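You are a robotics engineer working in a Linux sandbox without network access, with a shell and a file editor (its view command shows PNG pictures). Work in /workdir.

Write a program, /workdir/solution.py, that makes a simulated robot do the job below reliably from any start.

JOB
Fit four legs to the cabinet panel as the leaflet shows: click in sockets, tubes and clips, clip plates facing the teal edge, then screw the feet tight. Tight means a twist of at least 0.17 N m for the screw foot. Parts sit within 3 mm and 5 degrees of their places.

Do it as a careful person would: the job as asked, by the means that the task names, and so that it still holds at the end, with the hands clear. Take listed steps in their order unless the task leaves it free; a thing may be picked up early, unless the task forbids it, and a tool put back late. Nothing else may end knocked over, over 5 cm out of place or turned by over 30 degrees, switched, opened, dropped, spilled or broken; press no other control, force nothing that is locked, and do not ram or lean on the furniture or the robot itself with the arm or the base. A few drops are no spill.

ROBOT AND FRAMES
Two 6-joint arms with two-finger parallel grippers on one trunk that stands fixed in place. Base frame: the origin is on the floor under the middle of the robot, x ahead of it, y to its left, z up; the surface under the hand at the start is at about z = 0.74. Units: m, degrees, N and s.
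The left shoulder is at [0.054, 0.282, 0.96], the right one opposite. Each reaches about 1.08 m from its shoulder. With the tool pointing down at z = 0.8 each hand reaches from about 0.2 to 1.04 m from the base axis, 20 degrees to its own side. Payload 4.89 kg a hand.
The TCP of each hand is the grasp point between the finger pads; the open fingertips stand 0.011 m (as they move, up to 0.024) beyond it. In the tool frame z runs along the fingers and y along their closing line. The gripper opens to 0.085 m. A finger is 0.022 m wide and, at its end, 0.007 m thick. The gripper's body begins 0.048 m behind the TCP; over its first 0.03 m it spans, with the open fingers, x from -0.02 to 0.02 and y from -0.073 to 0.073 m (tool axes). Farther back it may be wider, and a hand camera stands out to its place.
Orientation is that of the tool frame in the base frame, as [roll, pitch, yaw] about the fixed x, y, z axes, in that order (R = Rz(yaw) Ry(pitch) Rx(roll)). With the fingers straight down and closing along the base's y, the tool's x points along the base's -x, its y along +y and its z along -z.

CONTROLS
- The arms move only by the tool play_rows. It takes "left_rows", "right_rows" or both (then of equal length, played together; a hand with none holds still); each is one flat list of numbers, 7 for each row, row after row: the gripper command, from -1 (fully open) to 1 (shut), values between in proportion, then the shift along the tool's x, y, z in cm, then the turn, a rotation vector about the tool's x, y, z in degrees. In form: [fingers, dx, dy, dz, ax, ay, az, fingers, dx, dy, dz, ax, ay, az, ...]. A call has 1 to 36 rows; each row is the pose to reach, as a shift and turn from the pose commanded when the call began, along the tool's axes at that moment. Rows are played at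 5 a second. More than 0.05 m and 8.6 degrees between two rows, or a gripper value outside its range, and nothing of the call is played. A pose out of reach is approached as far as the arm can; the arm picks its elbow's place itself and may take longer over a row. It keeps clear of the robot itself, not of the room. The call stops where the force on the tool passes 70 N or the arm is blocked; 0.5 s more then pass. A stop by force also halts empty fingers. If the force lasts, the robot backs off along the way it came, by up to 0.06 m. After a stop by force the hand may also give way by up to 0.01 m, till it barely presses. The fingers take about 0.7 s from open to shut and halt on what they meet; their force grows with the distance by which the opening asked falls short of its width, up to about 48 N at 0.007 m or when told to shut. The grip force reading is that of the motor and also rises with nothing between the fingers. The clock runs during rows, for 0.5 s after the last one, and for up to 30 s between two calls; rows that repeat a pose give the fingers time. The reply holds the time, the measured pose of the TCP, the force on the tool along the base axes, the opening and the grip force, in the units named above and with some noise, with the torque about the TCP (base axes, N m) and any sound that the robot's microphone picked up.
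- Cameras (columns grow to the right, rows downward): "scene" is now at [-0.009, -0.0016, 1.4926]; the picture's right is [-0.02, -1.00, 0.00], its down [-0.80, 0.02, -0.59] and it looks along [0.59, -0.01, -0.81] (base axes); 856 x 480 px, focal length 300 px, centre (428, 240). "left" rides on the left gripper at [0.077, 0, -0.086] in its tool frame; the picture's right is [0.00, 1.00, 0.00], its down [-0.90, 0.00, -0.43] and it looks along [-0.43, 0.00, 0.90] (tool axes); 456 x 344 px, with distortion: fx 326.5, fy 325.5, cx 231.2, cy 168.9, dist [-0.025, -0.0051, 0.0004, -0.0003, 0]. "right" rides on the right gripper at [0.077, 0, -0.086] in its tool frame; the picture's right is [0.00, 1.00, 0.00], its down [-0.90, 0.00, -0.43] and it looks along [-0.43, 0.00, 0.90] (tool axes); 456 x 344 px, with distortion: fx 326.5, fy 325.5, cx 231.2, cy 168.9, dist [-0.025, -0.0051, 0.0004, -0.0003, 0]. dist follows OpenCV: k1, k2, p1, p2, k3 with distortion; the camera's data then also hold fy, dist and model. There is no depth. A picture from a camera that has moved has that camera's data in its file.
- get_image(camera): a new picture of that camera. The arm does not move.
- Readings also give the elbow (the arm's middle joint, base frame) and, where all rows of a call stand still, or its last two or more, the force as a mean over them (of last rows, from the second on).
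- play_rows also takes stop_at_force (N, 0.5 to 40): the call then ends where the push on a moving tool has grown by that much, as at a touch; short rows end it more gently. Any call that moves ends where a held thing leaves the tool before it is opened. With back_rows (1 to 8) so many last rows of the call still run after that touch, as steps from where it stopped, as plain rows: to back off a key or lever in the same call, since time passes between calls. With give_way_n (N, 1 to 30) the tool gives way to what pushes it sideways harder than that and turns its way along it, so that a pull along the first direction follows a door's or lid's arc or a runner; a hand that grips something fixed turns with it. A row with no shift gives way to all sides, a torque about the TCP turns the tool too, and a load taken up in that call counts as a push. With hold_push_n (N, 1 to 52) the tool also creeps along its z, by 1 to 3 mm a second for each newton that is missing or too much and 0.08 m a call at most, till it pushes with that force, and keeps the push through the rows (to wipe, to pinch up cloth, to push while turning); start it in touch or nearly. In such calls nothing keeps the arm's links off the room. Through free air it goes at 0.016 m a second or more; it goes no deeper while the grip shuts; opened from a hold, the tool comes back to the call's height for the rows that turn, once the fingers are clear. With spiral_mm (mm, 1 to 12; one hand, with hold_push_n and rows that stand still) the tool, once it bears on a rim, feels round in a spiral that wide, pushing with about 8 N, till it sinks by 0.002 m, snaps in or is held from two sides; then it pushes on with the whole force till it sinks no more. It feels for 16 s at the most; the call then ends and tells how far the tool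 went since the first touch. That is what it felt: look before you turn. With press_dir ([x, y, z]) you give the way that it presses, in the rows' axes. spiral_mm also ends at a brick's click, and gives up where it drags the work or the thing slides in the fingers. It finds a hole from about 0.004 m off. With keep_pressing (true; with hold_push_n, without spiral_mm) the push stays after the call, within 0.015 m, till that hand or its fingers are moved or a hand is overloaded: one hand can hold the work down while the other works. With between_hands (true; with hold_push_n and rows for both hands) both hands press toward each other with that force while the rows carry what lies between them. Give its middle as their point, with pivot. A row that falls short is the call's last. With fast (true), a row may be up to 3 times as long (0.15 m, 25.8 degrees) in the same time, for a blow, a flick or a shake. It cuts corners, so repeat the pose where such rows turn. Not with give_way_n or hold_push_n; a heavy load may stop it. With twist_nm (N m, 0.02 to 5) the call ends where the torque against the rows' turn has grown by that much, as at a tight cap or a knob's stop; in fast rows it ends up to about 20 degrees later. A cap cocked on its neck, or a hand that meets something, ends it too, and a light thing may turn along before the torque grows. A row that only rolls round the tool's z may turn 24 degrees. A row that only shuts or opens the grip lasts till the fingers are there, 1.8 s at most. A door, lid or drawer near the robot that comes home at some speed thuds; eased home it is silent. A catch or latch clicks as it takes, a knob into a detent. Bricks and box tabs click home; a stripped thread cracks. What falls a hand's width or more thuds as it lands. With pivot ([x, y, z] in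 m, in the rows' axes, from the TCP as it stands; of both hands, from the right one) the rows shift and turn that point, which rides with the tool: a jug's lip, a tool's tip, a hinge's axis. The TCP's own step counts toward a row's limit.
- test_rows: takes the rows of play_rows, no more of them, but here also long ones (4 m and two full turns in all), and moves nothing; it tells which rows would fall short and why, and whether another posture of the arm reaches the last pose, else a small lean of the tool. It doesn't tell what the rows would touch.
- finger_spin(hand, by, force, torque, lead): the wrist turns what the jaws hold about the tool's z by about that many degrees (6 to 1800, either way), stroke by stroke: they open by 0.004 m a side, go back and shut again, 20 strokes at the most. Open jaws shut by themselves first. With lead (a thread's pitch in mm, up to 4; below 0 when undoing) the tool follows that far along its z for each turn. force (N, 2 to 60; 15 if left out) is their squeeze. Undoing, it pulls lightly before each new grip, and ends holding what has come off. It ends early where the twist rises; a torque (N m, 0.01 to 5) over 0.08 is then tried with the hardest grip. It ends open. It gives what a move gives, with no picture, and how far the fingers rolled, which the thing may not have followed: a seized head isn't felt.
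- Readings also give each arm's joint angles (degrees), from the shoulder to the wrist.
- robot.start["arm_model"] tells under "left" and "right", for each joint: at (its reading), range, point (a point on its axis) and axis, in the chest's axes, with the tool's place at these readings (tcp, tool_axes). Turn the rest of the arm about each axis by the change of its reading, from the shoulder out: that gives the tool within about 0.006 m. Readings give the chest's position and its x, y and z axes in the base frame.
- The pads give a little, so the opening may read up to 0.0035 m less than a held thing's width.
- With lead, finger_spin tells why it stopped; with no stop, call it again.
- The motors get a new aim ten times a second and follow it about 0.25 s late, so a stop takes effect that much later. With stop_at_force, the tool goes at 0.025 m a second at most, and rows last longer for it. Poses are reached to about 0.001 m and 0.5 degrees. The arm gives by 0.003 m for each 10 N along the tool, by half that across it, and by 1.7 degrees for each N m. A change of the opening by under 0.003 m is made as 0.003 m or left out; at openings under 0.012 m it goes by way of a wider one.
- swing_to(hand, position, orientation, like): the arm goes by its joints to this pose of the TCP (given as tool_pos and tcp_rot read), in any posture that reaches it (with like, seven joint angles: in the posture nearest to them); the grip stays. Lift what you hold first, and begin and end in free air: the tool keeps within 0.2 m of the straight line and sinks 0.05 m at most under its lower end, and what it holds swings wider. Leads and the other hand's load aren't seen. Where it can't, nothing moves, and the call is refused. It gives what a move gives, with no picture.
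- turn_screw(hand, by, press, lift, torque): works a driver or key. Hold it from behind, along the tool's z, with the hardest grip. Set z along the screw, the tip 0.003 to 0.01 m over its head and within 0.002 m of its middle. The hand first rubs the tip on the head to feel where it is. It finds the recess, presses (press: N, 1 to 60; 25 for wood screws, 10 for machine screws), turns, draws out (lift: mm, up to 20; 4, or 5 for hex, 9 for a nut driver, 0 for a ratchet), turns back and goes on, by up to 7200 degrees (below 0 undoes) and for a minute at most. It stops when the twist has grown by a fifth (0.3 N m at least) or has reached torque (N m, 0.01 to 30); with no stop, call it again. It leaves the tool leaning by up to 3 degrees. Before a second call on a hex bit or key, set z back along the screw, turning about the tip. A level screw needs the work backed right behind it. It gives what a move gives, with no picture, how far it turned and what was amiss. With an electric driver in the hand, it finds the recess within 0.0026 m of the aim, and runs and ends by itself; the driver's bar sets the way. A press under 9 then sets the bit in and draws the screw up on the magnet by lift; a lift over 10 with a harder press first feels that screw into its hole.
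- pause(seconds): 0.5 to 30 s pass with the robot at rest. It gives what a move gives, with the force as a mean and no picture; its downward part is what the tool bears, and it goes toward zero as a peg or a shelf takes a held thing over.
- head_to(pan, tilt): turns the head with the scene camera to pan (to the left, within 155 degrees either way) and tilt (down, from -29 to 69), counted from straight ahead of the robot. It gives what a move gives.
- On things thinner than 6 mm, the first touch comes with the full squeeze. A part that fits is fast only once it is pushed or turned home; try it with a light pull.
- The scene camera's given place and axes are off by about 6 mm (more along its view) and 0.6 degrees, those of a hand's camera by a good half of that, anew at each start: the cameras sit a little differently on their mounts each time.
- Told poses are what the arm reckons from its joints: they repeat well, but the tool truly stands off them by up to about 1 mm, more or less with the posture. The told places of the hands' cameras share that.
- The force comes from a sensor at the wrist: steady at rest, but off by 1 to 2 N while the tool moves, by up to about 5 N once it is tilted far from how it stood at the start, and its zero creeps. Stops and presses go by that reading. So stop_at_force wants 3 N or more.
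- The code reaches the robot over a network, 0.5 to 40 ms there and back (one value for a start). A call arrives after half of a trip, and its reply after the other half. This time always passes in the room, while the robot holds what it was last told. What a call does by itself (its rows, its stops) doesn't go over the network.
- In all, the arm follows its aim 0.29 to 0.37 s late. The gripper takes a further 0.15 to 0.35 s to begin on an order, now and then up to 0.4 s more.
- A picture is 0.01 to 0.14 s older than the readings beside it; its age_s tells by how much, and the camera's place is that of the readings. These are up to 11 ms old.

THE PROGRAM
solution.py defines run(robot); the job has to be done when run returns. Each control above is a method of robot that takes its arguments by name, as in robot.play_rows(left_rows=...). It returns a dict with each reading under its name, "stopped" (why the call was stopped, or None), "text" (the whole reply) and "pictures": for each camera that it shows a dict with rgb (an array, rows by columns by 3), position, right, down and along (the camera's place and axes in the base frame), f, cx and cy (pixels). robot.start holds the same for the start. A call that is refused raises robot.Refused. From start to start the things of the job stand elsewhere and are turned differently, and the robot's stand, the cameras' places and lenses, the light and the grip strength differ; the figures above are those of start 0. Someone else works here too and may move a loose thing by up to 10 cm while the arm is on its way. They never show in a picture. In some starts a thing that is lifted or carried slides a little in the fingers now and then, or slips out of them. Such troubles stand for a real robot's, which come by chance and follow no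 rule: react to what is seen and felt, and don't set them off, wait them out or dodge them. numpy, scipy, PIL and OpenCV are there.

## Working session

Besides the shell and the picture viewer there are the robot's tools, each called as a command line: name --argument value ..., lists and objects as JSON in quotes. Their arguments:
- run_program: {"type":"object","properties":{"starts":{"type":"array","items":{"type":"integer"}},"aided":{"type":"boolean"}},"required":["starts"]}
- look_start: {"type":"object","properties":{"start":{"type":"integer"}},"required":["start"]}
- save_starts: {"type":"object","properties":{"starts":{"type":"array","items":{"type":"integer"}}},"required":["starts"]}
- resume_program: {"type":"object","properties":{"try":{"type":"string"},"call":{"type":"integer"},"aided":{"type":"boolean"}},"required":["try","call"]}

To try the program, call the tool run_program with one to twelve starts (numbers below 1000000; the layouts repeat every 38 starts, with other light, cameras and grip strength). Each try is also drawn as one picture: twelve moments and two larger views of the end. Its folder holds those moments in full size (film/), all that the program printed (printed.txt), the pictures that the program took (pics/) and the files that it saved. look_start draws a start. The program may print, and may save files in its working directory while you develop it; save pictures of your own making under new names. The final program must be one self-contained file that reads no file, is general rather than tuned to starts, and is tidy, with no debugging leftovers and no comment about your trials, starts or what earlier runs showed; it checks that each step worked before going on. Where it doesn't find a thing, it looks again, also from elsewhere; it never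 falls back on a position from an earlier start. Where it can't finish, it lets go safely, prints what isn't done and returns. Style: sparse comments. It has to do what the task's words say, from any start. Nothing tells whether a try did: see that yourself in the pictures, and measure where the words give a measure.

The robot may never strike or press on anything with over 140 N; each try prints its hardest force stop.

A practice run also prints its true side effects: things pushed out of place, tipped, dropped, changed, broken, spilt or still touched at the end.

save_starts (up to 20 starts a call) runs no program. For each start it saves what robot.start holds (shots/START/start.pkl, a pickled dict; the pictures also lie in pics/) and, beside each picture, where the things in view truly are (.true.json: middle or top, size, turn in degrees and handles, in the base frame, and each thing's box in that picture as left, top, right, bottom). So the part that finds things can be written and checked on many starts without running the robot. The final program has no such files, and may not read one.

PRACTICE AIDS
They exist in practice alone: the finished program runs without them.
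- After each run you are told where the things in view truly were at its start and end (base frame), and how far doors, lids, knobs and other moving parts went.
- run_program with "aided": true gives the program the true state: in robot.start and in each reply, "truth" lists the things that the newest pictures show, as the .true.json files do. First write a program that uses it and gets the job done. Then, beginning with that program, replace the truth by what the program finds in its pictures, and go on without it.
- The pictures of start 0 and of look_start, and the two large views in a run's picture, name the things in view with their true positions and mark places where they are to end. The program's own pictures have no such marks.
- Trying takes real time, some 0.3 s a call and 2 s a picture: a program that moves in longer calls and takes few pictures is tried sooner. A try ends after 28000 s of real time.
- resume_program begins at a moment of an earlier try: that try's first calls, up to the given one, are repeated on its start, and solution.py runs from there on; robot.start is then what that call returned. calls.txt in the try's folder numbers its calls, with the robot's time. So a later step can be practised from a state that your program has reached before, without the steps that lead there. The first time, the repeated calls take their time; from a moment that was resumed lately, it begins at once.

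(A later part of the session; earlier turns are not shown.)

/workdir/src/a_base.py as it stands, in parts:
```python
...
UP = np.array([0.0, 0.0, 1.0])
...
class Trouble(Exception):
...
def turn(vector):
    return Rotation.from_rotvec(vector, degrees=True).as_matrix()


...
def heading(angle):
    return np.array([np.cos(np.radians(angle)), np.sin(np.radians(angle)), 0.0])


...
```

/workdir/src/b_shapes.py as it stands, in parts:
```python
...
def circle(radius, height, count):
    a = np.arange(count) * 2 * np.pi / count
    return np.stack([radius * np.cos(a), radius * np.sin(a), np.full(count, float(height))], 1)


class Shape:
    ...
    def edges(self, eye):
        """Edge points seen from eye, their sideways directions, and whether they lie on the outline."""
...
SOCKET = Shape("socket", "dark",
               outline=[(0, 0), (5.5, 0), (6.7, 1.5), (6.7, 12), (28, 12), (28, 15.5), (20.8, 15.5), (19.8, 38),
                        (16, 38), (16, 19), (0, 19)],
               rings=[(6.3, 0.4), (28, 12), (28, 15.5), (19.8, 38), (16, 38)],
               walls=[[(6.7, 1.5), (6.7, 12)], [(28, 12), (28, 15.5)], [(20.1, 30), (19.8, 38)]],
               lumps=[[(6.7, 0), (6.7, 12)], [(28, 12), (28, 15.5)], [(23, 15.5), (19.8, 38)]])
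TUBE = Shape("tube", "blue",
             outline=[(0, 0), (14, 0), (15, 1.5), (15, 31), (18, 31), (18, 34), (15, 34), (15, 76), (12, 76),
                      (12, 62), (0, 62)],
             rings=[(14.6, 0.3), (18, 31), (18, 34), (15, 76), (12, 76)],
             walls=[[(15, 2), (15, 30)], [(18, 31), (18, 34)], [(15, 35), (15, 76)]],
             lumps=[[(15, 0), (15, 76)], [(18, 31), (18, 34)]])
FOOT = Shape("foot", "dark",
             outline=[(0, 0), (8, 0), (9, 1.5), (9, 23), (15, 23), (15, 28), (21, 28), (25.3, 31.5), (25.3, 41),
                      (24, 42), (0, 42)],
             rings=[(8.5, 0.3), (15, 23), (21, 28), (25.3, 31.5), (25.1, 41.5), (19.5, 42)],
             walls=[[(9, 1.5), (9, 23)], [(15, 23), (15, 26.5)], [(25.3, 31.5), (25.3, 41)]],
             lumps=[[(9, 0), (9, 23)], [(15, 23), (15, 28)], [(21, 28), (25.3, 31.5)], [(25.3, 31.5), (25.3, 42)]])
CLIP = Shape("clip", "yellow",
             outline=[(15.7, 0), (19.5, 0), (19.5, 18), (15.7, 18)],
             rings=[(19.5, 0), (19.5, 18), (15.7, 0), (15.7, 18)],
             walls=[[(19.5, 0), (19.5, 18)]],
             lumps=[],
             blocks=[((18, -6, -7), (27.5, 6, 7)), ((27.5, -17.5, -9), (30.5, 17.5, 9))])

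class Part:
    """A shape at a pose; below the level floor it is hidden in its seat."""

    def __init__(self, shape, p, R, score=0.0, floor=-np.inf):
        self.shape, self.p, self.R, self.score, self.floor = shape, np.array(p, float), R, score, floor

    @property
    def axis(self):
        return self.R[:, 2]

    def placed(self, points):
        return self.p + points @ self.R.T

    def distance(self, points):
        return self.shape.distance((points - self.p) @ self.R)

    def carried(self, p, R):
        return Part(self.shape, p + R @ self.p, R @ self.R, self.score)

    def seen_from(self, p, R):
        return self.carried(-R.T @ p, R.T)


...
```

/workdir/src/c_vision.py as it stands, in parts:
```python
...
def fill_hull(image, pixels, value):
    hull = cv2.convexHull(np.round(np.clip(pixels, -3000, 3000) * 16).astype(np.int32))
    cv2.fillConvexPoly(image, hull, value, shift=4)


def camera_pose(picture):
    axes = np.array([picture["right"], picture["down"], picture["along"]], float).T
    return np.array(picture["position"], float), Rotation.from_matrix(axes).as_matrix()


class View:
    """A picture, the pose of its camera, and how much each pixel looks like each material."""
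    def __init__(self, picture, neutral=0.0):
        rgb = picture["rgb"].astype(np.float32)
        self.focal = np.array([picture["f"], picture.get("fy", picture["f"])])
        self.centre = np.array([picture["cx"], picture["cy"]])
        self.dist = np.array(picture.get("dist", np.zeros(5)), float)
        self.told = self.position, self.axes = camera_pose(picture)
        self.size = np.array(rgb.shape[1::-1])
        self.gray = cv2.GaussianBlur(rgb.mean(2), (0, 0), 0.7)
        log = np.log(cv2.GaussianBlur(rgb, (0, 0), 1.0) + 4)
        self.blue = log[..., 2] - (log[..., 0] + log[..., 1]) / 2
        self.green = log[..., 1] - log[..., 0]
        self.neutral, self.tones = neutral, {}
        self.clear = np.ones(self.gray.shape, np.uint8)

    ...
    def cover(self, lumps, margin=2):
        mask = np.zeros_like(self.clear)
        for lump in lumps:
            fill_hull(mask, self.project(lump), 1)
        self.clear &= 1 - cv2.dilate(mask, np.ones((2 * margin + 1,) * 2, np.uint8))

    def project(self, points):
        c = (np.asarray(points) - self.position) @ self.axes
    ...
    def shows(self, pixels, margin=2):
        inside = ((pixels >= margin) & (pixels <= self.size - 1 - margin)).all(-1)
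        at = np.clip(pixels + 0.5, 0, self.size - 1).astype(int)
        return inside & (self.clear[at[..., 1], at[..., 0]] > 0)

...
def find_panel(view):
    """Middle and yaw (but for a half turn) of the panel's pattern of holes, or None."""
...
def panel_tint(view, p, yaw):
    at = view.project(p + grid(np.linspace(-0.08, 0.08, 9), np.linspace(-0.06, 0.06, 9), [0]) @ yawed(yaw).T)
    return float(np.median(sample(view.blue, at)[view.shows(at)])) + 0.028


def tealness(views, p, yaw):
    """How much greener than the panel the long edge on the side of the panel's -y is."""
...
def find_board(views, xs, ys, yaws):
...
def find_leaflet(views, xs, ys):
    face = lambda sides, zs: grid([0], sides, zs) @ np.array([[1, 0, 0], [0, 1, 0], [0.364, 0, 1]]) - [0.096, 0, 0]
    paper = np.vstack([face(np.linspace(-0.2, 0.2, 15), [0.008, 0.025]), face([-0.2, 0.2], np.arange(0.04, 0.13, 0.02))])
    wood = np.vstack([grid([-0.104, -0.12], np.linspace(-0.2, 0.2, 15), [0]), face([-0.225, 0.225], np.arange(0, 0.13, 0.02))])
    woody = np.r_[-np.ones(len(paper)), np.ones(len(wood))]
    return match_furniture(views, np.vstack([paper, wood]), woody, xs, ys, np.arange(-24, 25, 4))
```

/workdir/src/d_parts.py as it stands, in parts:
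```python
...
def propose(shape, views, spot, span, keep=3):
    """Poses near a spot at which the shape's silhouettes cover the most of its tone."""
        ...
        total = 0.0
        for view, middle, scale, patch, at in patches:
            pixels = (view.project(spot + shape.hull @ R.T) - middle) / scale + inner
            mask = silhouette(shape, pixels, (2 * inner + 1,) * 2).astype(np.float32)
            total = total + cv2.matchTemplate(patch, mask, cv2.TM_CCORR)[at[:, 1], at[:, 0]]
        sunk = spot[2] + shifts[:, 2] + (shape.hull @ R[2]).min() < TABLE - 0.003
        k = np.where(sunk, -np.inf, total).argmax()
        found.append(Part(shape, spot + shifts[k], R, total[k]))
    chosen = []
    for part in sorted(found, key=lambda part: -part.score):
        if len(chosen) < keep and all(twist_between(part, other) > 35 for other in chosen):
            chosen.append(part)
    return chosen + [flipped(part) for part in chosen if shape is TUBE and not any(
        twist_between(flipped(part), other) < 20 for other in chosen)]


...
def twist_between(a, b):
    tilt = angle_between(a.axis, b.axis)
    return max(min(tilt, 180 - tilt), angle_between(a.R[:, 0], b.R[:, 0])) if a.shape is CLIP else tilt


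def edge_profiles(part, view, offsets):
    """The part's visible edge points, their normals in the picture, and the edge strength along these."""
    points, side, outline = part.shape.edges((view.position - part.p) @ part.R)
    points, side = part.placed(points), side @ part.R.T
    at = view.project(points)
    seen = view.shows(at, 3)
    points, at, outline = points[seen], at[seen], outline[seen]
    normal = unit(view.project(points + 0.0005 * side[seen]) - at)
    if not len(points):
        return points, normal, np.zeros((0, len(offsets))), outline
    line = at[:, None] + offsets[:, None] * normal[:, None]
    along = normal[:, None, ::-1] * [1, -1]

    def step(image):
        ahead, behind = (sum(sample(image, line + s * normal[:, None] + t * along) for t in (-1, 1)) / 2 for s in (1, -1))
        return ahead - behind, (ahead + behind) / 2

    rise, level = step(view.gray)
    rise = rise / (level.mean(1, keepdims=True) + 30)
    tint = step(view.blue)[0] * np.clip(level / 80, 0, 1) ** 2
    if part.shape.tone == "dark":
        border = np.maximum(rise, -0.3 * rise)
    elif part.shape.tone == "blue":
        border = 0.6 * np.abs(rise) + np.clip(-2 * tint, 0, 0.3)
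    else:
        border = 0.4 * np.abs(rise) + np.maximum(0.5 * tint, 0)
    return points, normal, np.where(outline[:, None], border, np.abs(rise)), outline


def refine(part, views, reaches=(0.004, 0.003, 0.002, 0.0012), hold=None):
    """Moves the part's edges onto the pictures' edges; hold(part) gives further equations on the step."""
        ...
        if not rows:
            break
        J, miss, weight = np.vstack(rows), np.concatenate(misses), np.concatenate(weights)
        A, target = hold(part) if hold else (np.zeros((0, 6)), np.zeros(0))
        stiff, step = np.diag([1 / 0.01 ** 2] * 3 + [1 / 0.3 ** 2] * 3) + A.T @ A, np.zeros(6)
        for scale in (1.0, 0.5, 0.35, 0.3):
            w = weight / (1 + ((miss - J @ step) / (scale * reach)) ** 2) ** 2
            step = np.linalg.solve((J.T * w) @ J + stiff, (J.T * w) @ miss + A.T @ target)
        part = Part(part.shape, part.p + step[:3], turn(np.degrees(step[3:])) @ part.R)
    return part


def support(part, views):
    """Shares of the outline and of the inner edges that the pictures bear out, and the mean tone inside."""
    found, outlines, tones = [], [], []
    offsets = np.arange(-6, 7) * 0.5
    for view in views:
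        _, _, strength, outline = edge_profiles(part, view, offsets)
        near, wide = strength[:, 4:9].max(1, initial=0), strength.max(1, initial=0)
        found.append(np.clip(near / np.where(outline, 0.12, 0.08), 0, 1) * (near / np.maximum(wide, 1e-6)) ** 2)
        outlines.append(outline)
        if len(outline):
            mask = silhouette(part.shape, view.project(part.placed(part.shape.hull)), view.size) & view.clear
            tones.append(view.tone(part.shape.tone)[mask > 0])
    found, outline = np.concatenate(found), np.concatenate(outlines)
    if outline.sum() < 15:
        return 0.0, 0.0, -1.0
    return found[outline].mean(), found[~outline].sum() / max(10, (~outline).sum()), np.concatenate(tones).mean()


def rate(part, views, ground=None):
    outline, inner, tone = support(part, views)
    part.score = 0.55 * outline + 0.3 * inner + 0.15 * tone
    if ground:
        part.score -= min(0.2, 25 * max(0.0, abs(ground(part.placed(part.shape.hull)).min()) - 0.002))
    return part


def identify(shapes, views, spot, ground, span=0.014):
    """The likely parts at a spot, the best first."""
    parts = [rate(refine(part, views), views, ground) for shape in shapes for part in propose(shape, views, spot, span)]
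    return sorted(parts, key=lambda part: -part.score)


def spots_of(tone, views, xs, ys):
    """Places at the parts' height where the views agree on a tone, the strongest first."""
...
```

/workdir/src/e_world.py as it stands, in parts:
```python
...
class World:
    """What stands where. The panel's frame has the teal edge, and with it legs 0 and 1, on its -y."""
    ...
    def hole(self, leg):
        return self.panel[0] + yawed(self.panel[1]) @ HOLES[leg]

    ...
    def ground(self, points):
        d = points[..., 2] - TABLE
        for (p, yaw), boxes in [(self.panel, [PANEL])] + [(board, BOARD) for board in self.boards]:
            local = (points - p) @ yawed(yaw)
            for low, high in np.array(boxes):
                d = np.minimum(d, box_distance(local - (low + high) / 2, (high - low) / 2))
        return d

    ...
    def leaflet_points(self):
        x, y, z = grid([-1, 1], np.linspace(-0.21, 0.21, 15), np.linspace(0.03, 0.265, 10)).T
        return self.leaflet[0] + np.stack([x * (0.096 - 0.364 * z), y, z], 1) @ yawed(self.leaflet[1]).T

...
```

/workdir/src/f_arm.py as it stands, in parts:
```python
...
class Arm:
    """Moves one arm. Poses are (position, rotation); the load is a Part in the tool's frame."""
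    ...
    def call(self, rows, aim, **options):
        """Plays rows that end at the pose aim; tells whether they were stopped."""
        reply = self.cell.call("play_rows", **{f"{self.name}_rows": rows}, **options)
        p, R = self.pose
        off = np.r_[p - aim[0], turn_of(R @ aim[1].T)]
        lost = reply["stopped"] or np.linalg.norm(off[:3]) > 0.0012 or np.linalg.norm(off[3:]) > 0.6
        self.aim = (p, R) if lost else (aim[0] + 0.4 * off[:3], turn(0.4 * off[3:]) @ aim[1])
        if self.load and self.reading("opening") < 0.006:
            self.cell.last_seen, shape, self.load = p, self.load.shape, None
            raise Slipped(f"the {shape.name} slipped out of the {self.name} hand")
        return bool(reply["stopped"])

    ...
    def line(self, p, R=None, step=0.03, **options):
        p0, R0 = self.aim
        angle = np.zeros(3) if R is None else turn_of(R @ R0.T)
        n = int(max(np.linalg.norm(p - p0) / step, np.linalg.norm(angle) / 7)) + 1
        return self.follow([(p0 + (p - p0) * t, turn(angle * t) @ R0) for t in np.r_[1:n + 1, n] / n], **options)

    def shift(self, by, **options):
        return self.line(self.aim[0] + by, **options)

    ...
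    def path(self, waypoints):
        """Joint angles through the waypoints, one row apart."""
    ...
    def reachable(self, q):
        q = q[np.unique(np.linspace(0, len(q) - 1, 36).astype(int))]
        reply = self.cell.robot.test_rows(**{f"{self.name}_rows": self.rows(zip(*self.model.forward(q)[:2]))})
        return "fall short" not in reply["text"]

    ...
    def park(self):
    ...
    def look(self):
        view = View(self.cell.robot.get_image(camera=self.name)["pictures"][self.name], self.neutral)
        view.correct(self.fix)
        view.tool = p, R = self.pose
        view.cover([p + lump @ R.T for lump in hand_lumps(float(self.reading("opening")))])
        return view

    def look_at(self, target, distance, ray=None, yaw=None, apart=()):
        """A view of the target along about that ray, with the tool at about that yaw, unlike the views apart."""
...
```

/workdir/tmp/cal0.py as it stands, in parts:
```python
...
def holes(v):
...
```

```bash
cd /workdir && python - <<'E'
s=open('src/d_parts.py').read()
s=s.replace('''    chosen = []
    for part in sorted(found, key=lambda part: -part.score):
        if len(chosen) < keep and all(twist_between(part, other) > 35 for other in chosen):
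            chosen.append(part)
''','''    found.sort(key=lambda part: -part.score)
    chosen = [part for part in found if abs(part.axis[2]) > 0.99][:2]
    for part in found:
        if len(chosen) < 2 + keep and all(twist_between(part, other) > 25 for other in chosen):
            chosen.append(part)
''')
s=s.replace("seen = view.shows(at, 3)\n","seen = view.shows(at, 3) & (points[:, 2] > part.floor)\n")
s=s.replace("part = Part(part.shape, part.p + step[:3], turn(np.degrees(step[3:])) @ part.R)","part = Part(part.shape, part.p + step[:3], turn(np.degrees(step[3:])) @ part.R, floor=part.floor)")
s=s.replace('''        part.score -= min(0.2, 25 * max(0.0, abs(ground(part.placed(part.shape.hull)).min()) - 0.002))
''','''        gaps = ground(part.placed(part.shape.hull))
        racked = part.shape.tone == "dark" and part.axis[2] > 0.95
        gap = min(abs(gaps.min()), abs(gaps[part.shape.cuts[0]:].min()) if racked else 1)
        part.score -= min(0.2, 25 * max(0.0, gap - 0.002))
''')
s=s.replace('''def identify(shapes, views, spot, ground, span=0.014):
    """The likely parts at a spot, the best first."""
    parts = [rate(refine(part, views), views, ground) for shape in shapes for part in propose(shape, views, spot, span)]
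''','''def identify(tone, views, spot, ground):
    """The likely parts at a spot, the best first."""
    guesses = [part for shape in SHAPES if shape.tone == tone
               for part in propose(shape, views, spot, 0.028 if shape is CLIP else 0.016)]
    parts = [rate(refine(part, views), views, ground) for part in guesses]
''')
s=s.replace('''def support(''','''def upright(part):
    """Holds a part upright at its height."""
    rows = np.eye(6)[2:5] / [[0.0001], [0.001], [0.001]]
    return rows, np.r_[0, np.cross(part.axis, UP)[:2] / 0.001]


def support(''')
open('src/d_parts.py','w').write(s)
s=open('src/b_shapes.py').read()
s=s.replace('''

class Part:''','''SHAPES = SOCKET, TUBE, CLIP, FOOT


class Part:''')
open('src/b_shapes.py','w').write(s)
s=open('src/c_vision.py').read()
s=s.replace("self.neutral, self.tones = neutral, {}","self.neutral, self.tones, self.tool = neutral, {}, None\n        self.picture = picture  # DEV")
s=s.replace('''        for lump in lumps:
            fill_hull(mask, self.project(lump), 1)
''','''        for lump in lumps:
            lump = lump[(lump - self.position) @ self.axes[:, 2] > 0.005]
            if len(lump):
                fill_hull(mask, self.project(lump), 1)
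''')
open('src/c_vision.py','w').write(s)
E
cat > src/g_cell.py <<'E'
from f_arm import *  # DEV
import dev  # DEV

SURE = 0.47


class Cell:
    """The robot and what it knows of the table."""

    def __init__(self, robot):
        self.robot, self.state, self.world = robot, robot.start, World()
        self.snapped, self.last_seen = False, None
        self.arms = left, right = Arm(self, "left"), Arm(self, "right")
        left.other, right.other = right, left

    def call(self, name, **arguments):
        self.state = getattr(self.robot, name)(**arguments)
        self.snapped |= any(line.startswith("heard") and "snap" in line for line in self.state["text"].splitlines())
        dev.call(self, name, arguments)  # DEV
        return self.state

    def scene_views(self):
        yield View(self.robot.start["pictures"]["scene"])
        for arm in self.arms:
            arm.shift([0, 0, 0.12])
            arm.shift([-0.08, 0.22 * arm.side, 0])
        for pan, tilt in ((0, 55), (12, 48), (-12, 62)):
            self.call("head_to", pan=pan, tilt=tilt)
            yield View(self.robot.get_image(camera="scene")["pictures"]["scene"])

    def explore(self):
        world = self.world
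        for scene in self.scene_views():
            world.panel = find_panel(scene)
            if world.panel:
                p = world.panel[0]
                scene.neutral = panel_tint(scene, *world.panel)
                boards = [find_board([scene], p[0] + np.arange(-0.18, 0.18, 0.015),
                                     p[1] + arm.side * np.arange(0.24, 0.45, 0.015), np.arange(-15, 16, 5)) for arm in self.arms]
                leaflet = find_leaflet([scene], p[0] + np.arange(0.2, 0.5, 0.015), p[1] + np.arange(-0.2, 0.2, 0.02))
                if min(boards[0][2], boards[1][2]) > 0.3 and leaflet[2] > 0.5:
                    break
        else:
            raise Trouble("the panel, the boards or the leaflet can't be found")
        world.boards, world.leaflet = [board[:2] for board in boards], leaflet[:2]
        teal = 0.0
        for k, arm in enumerate(self.arms):
            arm.other.park()
            views = self.calibrate(arm)
            p, yaw = world.panel
            teal += tealness(views, p, yaw) - tealness(views, p, yaw + 180)
            self.survey(arm, k)
        if abs(teal) < 0.8:
            raise Trouble("the teal edge can't be told")
        world.panel = world.panel[0], world.panel[1] + (0 if teal > 0 else 180)

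    def calibrate(self, arm):
        """Finds how the hand's camera really sits, from the panel's holes."""
        views, (p, yaw) = [], self.world.panel
        for count, (bearing, lean, distance) in enumerate([(0, 22, 0.3), (-80, 22, 0.3), (80, 22, 0.3), (0, -10, 0.34),
                                                           (-40, 10, 0.38), (40, 10, 0.38), (120, 20, 0.36)]):
            bearing *= arm.side
            ray = np.tan(np.radians(lean)) * heading(bearing) - UP
            view = arm.look_at(p + 0.01 * heading(bearing), distance, ray, bearing)
            views += [view] if view else []
            found = calibrate(views, p, yaw) if count >= 3 and len(views) >= 3 else None
            if found:
                arm.fix, self.world.panel = found[0], found[1:]
                arm.neutral = float(np.median([panel_tint(view, *found[1:]) for view in views]))
                dev.log('fix', arm.name, arm.fix * [1e3, 1e3, 1e3, 1, 1, 1], len(views), self.world.panel)  # DEV
                return views
        raise Trouble(f"the {arm.name} camera doesn't find the panel's holes")

    def survey(self, arm, k):
        p, yaw = self.world.boards[k]
        views = []
        for eye, target in (((0.05, -0.15), (0.04, -0.08)), ((0.17, 0), (0.11, 0)), ((0.05, 0.17), (0.04, 0.1)),
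                            ((-0.15, 0), (-0.05, 0))):
            eye, target = (p + [x, y * arm.side, z] for (x, y), z in ((eye, 0.4), (target, 0.02)))
            view = arm.look_at(target, np.linalg.norm(target - eye), target - eye, 0)
            views += [view] if view else []
        if len(views) >= 2:
            near = np.arange(-0.03, 0.031, 0.01)
            self.world.boards[k] = find_board(views, p[0] + near, p[1] + near, [yaw])[:2]
            self.take_stock(views, self.world.boards[k][0] + [0.02, 0, 0], 0.3)

    def spots(self, tone, views, middle, span):
        """Places near middle that show a tone and that no known part or hole accounts for."""
        for view in views:
            view.cover([self.world.leaflet_points()])
        near = np.arange(-span, span, 0.004)
        for spot in spots_of(tone, views, middle[0] + near, middle[1] + near):
            column = spot + np.outer([-0.01, 0.005, 0.03, 0.06], UP)
            known = [part for part in self.world.loose + self.world.fitted if part.distance(column).min() < 0.008]
            if not known and min(np.linalg.norm((self.world.hole(leg) - spot)[:2]) for leg in range(4)) > 0.015:
                yield spot

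    def take_stock(self, views, middle, span):
        """Brings the list of loose parts near middle up to date."""
        world = self.world
        dev.stock(self, views, middle, span)  # DEV
        for old in [part for part in world.loose if np.abs(part.p - middle)[:2].max() < span]:
            if sum(view.shows(view.project(old.p), 25) for view in views) >= 2:
                world.loose.remove(old)
                part = rate(refine(old, views), views, world.ground)
                if part.score < 0.6 or np.linalg.norm((old.p - middle)[:2]) < 0.02:
                    rivals = identify(old.shape.tone, views, old.p, world.ground)
                    part = max([part] + rivals, key=lambda rival: rival.score)
                self.admit(part)
        for tone in ("yellow", "dark", "blue"):
            for spot in self.spots(tone, views, middle, span):
                if sum(view.shows(view.project(spot), 15) for view in views) >= 2:
                    for part in identify(tone, views, spot, world.ground)[:1]:
                        self.admit(part)
        dev.stocked(self, views, middle, span)  # DEV

    def admit(self, part):
        """Lists a part that is borne out well, unless a better one takes up its room."""
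        world = self.world
        clash = [other for other in world.loose + world.fitted if np.linalg.norm(other.p - part.p) < 0.025]
        if part.score > SURE and all(other in world.loose and other.score < part.score for other in clash):
            world.loose = [other for other in world.loose if other not in clash] + [part]

    def inspect(self, arm, spot):
        """Two close views of a spot, with the list of parts brought up to date there."""
        views = []
        for _ in range(2):
            view = arm.look_at(spot, 0.235, apart=views) or arm.look_at(spot, 0.32, apart=views)
            if not view:
                return []
            views.append(view)
        self.take_stock(views, spot, 0.12)
        return views
E
cat > src/dev.py <<'E'
import time,pickle,os,cv2,numpy as np
cv2.setNumThreads(1)
np.set_printoptions(precision=3,suppress=True,linewidth=200)
T0=time.time(); CELL=[None]; N=[0]; VERBOSE=True
F=[None]
def log(*a):
    if F[0] is None: F[0]=open('log.txt','w')
    c=CELL[0]
    print('[%d %.0f]'%(N[0],c.state['clock'] if c else 0),*[np.round(x,3) if isinstance(x,(float,np.floating)) else x for x in a],file=F[0],flush=True)
def wrap(robot):
    for n in ('play_rows','get_image','test_rows','head_to','pause'):
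        def f(_f=getattr(robot,n),_n=n,**k):
            r=_f(**k); N[0]+=1
            if r.get('truth') is not None and _n=='get_image': TRUTH[0]=r['truth']
            if _n=='test_rows' and 'short' in r['text']: log('   test_rows:',r['text'][:150])
            return r
        setattr(robot,n,f)
    TRUTH[0]=robot.start.get('truth')
TRUTH=[None]
def call(cell,name,k):
    CELL[0]=cell; r=cell.state
    h=[l for l in r['text'].splitlines() if l.startswith('heard')]
    if r['stopped'] or h: log('   call',(r['stopped'] or '')[:110],h)
def pack(v): return dict(picture=v.picture,position=v.position,axes=v.axes,neutral=v.neutral,clear=np.packbits(v.clear),tool=v.tool)
def unpack(d,View):
    v=View(d['picture'],d['neutral']); v.position,v.axes,v.tool=d['position'],d['axes'],d['tool']
    v.clear=np.unpackbits(d['clear'])[:v.gray.size].reshape(v.gray.shape); return v
def packparts(ps): return [(p.shape.name,p.p,p.R,p.score) for p in ps]
def save(kind,cell,views,**k):
    w=cell.world
    pickle.dump(dict(views=[pack(v) for v in views],panel=w.panel,boards=w.boards,leaflet=w.leaflet,loose=packparts(w.loose),legs=[[s.name for s in l] for l in w.legs],truth=TRUTH[0],truth0=cell.robot.start.get('truth'),**k),open('%s_%04d.pkl'%(kind,N[0]),'wb'))
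def stock(cell,views,middle,span):
    save('stock',cell,views,middle=middle,span=span); stock.t=time.time()
def show(p):
    s='%s %s tilt %.0f score %.2f'%(p.shape.name,np.round(p.p*1e3),np.degrees(np.arccos(np.clip(p.axis[2],-1,1))),p.score)
    if TRUTH[0]:
        t=min(TRUTH[0],key=lambda t:np.linalg.norm(t['centre']-p.p))
        c=p.p+(p.R[:,0]*0.0055 if p.shape.name=='clip' else 0)
        if np.linalg.norm(c-t['centre'])<0.03: s+=' | %s err %s tilt %d'%(t['name'].split()[-1],np.round((c-t['centre'])*1e3,1),t['tilt'])
    return s
def stocked(cell,views,middle,span):
    log('stock',middle,'%.1fs'%(time.time()-stock.t))
    for p in cell.world.loose:
        if np.abs(p.p-middle)[:2].max()<span: log('    ',show(p))
def draw(v,parts,sc=2):
    im=cv2.resize(v.picture['rgb'][:,:,::-1].copy(),None,fx=sc,fy=sc,interpolation=cv2.INTER_CUBIC)
    for part in parts:
        pts,_,o=part.shape.edges((v.position-part.p)@part.R)
        P=part.placed(pts)
        for (x,y),oo,z in zip(v.project(P),o,P[:,2]):
            if z>part.floor: cv2.circle(im,(int(sc*(x+.5)),int(sc*(y+.5))),0,(0,255,0) if oo else (0,0,255),-1)
    return im
def shot(name,views,parts):
    cv2.imwrite('%s_%04d.jpg'%(name,N[0]),np.hstack([draw(v,parts) for v in views]))
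E
cat > solution.py <<'E'
import sys
sys.path.insert(0,'/workdir/src')
from g_cell import *
def run(robot):
    dev.wrap(robot)
    c=Cell(robot); c.explore()
    T=[t for t in robot.start['truth'] if t['name'].split()[-1] in('socket','tube','foot','clip')]
    for arm in c.arms[::-1]:
        arm.other.park()
        for t in T:
            if (t['centre'][1]-c.world.panel[0][1])*arm.side>0:
                if not c.inspect(arm,np.array(t['centre'])): dev.log('NO VIEW',t)
    print(len(c.world.loose),dev.time.time()-dev.T0)
E
```

```text
(no output)
```

run_program --starts '[11]' --aided true

```text
start 11: the program ran to its end; ended at 155 s after 138 calls; force stops 0; side effects: none; picture: runs/015_start11/film.png
truly, at the start (base frame, m): cabinet bottom panel middle [0.516, 0.095, 0.749], turned -93.0 degrees; leg socket middle [0.451, 0.269, 0.766], turned -170.0 degrees; leg tube middle [0.692, 0.62, 0.759], turned -121.0 degrees; screw foot middle [0.362, 0.451, 0.757], turned -68.0 degrees; plinth clip middle [0.539, 0.495, 0.761], turned -90.0 degrees; leg socket middle [0.383, -0.132, 0.771], turned 175.0 degrees; leg tube middle [0.583, -0.477, 0.758], turned -110.0 degrees; screw foot middle [0.61, -0.094, 0.767], turned 1.0 degrees; plinth clip middle [0.559, -0.323, 0.761], turned 83.0 degrees; leg socket middle [0.455, 0.47, 0.773], turned -90.0 degrees; leg tube middle [0.549, 0.419, 0.77], turned -159.0 degrees; screw foot middle [0.625, 0.47, 0.775], turned -90.0 degrees; leg socket middle [0.455, -0.27, 0.773], turned -90.0 degrees; leg tube middle [0.527, -0.203, 0.77], turned -34.0 degrees; screw foot middle [0.625, -0.27, 0.775], turned -90.0 degrees; parts board middle [0.525, -0.22, 0.758], turned -90.0 degrees
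truly, at the end (base frame, m): cabinet bottom panel middle [0.516, 0.095, 0.749], turned -93.0 degrees; leg socket middle [0.451, 0.269, 0.766], turned -170.0 degrees; leg tube middle [0.692, 0.62, 0.759], turned -121.0 degrees; screw foot middle [0.362, 0.451, 0.757], turned -68.0 degrees; plinth clip middle [0.539, 0.495, 0.761], turned -90.0 degrees; leg socket middle [0.383, -0.132, 0.771], turned 175.0 degrees; leg tube middle [0.583, -0.477, 0.758], turned -110.0 degrees; screw foot middle [0.61, -0.094, 0.767], turned 1.0 degrees; plinth clip middle [0.559, -0.323, 0.761], turned 83.0 degrees; leg socket middle [0.455, 0.47, 0.773], turned -90.0 degrees; leg tube middle [0.549, 0.419, 0.77], turned -159.0 degrees; screw foot middle [0.625, 0.47, 0.775], turned -90.0 degrees; leg socket middle [0.455, -0.27, 0.773], turned -90.0 degrees; leg tube middle [0.527, -0.203, 0.77], turned -34.0 degrees; screw foot middle [0.625, -0.27, 0.775], turned -90.0 degrees; parts board middle [0.525, 0.42, 0.758], turned -90.0 degrees
15 128.09306025505066
```

```bash
cd /workdir && cat runs/015_start11/log.txt | cut -c1-200 | head -90
```

```text
[14 18] fix left [-1.708  0.265 -7.675 -0.366  0.366  0.07 ] 4 (array([0.519, 0.096, 0.758]), np.float64(87.66333077830019))
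[26 26] stock [0.545 0.421 0.74 ] 7.4s
[26 26]      clip [544. 496. 761.] tilt 0 score 0.73 | clip err [-0.4  0.8 -0. ] tilt 0
[26 26]      socket [450. 270. 765.] tilt 110 score 0.75 | socket err [-0.6  0.7 -1.4] tilt 110
[26 26]      socket [454. 471. 772.] tilt 2 score 0.79 | socket err [-0.8  0.6 -1.1] tilt 0
[26 26]      foot [623. 474. 773.] tilt 11 score 0.71 | foot err [-2.1  3.6 -2.2] tilt 0
[26 26]      tube [548. 419. 769.] tilt 91 score 0.73 | tube err [-0.9  0.2 -0.5] tilt 90
[26 26]      tube [691. 621. 759.] tilt 84 score 0.81 | tube err [-1.   1.3 -0.2] tilt 84
[40 53] fix right [ 1.394  2.338  5.652 -0.241  0.174  0.009] 4 (array([0.519, 0.094, 0.758]), np.float64(87.2096055353975))
[52 61] stock [ 0.544 -0.221  0.74 ] 8.4s
[52 61]      clip [ 552. -322.  761.] tilt 1 score 0.77 | clip err [-1.7 -0.   0.4] tilt 0
[52 61]      socket [ 454. -270.  772.] tilt 0 score 0.78 | socket err [-1.1  0.  -0.5] tilt 0
[52 61]      foot [609. -95. 766.] tilt 89 score 0.74 | foot err [-0.6 -1.  -0.6] tilt 92
[52 61]      foot [ 373. -138.  763.] tilt 36 score 0.66 | socket err [-9.8 -5.5 -8.1] tilt 0
[52 61]      foot [ 625. -272.  773.] tilt 9 score 0.71 | foot err [-0.2 -2.1 -2. ] tilt 0
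[52 61]      tube [ 526. -202.  770.] tilt 92 score 0.68 | tube err [-0.9  0.6  0.3] tilt 90
[52 61]      tube [ 582. -476.  764.] tilt 90 score 0.66 | tube err [-1.5  0.9  6. ] tilt 90
[58 74] stock [ 0.383 -0.132  0.771] 1.2s
[58 74]      socket [ 382. -132.  769.] tilt 6 score 0.73 | socket err [-1.2 -0.5 -1.8] tilt 0
[64 80] stock [ 0.583 -0.477  0.758] 0.3s
[64 80]      tube [ 582. -477.  758.] tilt 91 score 0.89 | tube err [-0.8 -0.3  0.4] tilt 90
[70 86] stock [ 0.61  -0.094  0.767] 1.5s
[70 86]      foot [609. -95. 767.] tilt 89 score 0.80 | foot err [-1.5 -1.3 -0.1] tilt 92
[70 86]      tube [ 525. -204.  770.] tilt 88 score 0.65 | tube err [-2.5 -1.  -0.5] tilt 90
[76 92] stock [ 0.559 -0.323  0.761] 1.0s
[76 92]      clip [ 552. -322.  761.] tilt 3 score 0.78 | clip err [-1.3 -0.  -0. ] tilt 0
[76 92]      socket [ 454. -270.  772.] tilt 1 score 0.78 | socket err [-1.1  0.3 -0.7] tilt 0
[76 92]      foot [ 626. -271.  774.] tilt 10 score 0.72 | foot err [ 1.3 -0.9 -1.2] tilt 0
[76 92]      tube [ 526. -203.  770.] tilt 90 score 0.74 | tube err [-0.9 -0.  -0.3] tilt 90
[82 98] stock [ 0.455 -0.27   0.773] 0.8s
[82 98]      clip [ 552. -322.  761.] tilt 3 score 0.78 | clip err [-1.3 -0.  -0. ] tilt 0
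[82 98]      socket [ 454. -270.  773.] tilt 2 score 0.76 | socket err [-1.  -0.2 -0.2] tilt 0
[82 98]      tube [ 526. -204.  770.] tilt 89 score 0.74 | tube err [-1.1 -0.6 -0.1] tilt 90
[88 102] stock [ 0.527 -0.203  0.77 ] 1.3s
[88 102]      clip [ 552. -322.  761.] tilt 3 score 0.78 | clip err [-1.3 -0.  -0. ] tilt 0
[88 102]      foot [ 626. -271.  774.] tilt 10 score 0.72 | foot err [ 1.3 -0.9 -1.2] tilt 0
[88 102]      foot [609. -96. 767.] tilt 92 score 0.72 | foot err [-0.6 -2.4 -0.2] tilt 92
[88 102]      socket [ 453. -270.  773.] tilt 1 score 0.78 | socket err [-1.7 -0.3 -0.5] tilt 0
[88 102]      tube [ 525. -203.  770.] tilt 90 score 0.73 | tube err [-1.5 -0.4 -0.3] tilt 90
[94 108] stock [ 0.625 -0.27   0.775] 1.3s
[94 108]      clip [ 552. -322.  761.] tilt 1 score 0.81 | clip err [-1.8  0.1  0.2] tilt 0
[94 108]      foot [ 625. -272.  777.] tilt 5 score 0.81 | foot err [-0.1 -1.8  2.1] tilt 0
[94 108]      tube [ 526. -203.  771.] tilt 90 score 0.78 | tube err [-0.8 -0.1  0.6] tilt 90
[102 119] stock [0.451 0.269 0.766] 1.2s
[102 119]      socket [450. 270. 765.] tilt 110 score 0.70 | socket err [-1.   1.1 -0.6] tilt 110
[108 126] stock [0.692 0.62  0.759] 0.2s
[108 126]      tube [692. 620. 759.] tilt 83 score 0.88 | tube err [-0.5 -0.1 -0.3] tilt 84
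[114 130] stock [0.362 0.451 0.757] 1.4s
[114 130]      socket [454. 471. 773.] tilt 1 score 0.77 | socket err [-0.5  0.6  0.4] tilt 0
[114 130]      foot [362. 452. 758.] tilt 57 score 0.84 | foot err [-0.1  1.3  0.7] tilt 58
[120 137] stock [0.539 0.495 0.761] 1.1s
[120 137]      clip [544. 495. 761.] tilt 1 score 0.83 | clip err [-0.5  0.6 -0.1] tilt 0
[120 137]      foot [624. 472. 776.] tilt 5 score 0.80 | foot err [-0.8  1.5  0.6] tilt 0
[120 137]      tube [548. 419. 770.] tilt 91 score 0.79 | tube err [-1.  -0.1  0.2] tilt 90
[120 137]      socket [454. 470. 773.] tilt 1 score 0.72 | socket err [-0.7  0.1 -0.2] tilt 0
[126 143] stock [0.455 0.47  0.773] 0.6s
[126 143]      foot [362. 452. 757.] tilt 56 score 0.79 | foot err [-0.3  0.7  0.1] tilt 58
[126 143]      clip [544. 496. 761.] tilt 1 score 0.82 | clip err [-0.2  0.9 -0.4] tilt 0
[126 143]      tube [548. 419. 770.] tilt 91 score 0.76 | tube err [-0.9  0.3  0.1] tilt 90
[126 143]      socket [454. 470. 773.] tilt 1 score 0.78 | socket err [-0.6  0.3 -0. ] tilt 0
[132 149] stock [0.549 0.419 0.77 ] 1.3s
[132 149]      socket [454. 470. 773.] tilt 1 score 0.78 | socket err [-0.6  0.3 -0. ] tilt 0
[132 149]      foot [624. 471. 774.] tilt 1 score 0.78 | foot err [-0.7  0.5 -0.6] tilt 0
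[132 149]      clip [544. 496. 760.] tilt 1 score 0.82 | clip err [-0.4  0.8 -0.4] tilt 0
[132 149]      tube [548. 419. 770.] tilt 91 score 0.76 | tube err [-0.8 -0.  -0.2] tilt 90
[138 155] stock [0.625 0.47  0.775] 1.7s
[138 155]      tube [548. 419. 770.] tilt 91 score 0.76 | tube err [-0.8 -0.  -0.2] tilt 90
[138 155]      foot [625. 470. 775.] tilt 2 score 0.84 | foot err [-0.4  0.3 -0.3] tilt 0
[138 155]      clip [544. 496. 760.] tilt 1 score 0.81 | clip err [-0.5  0.5 -0.7] tilt 0
```

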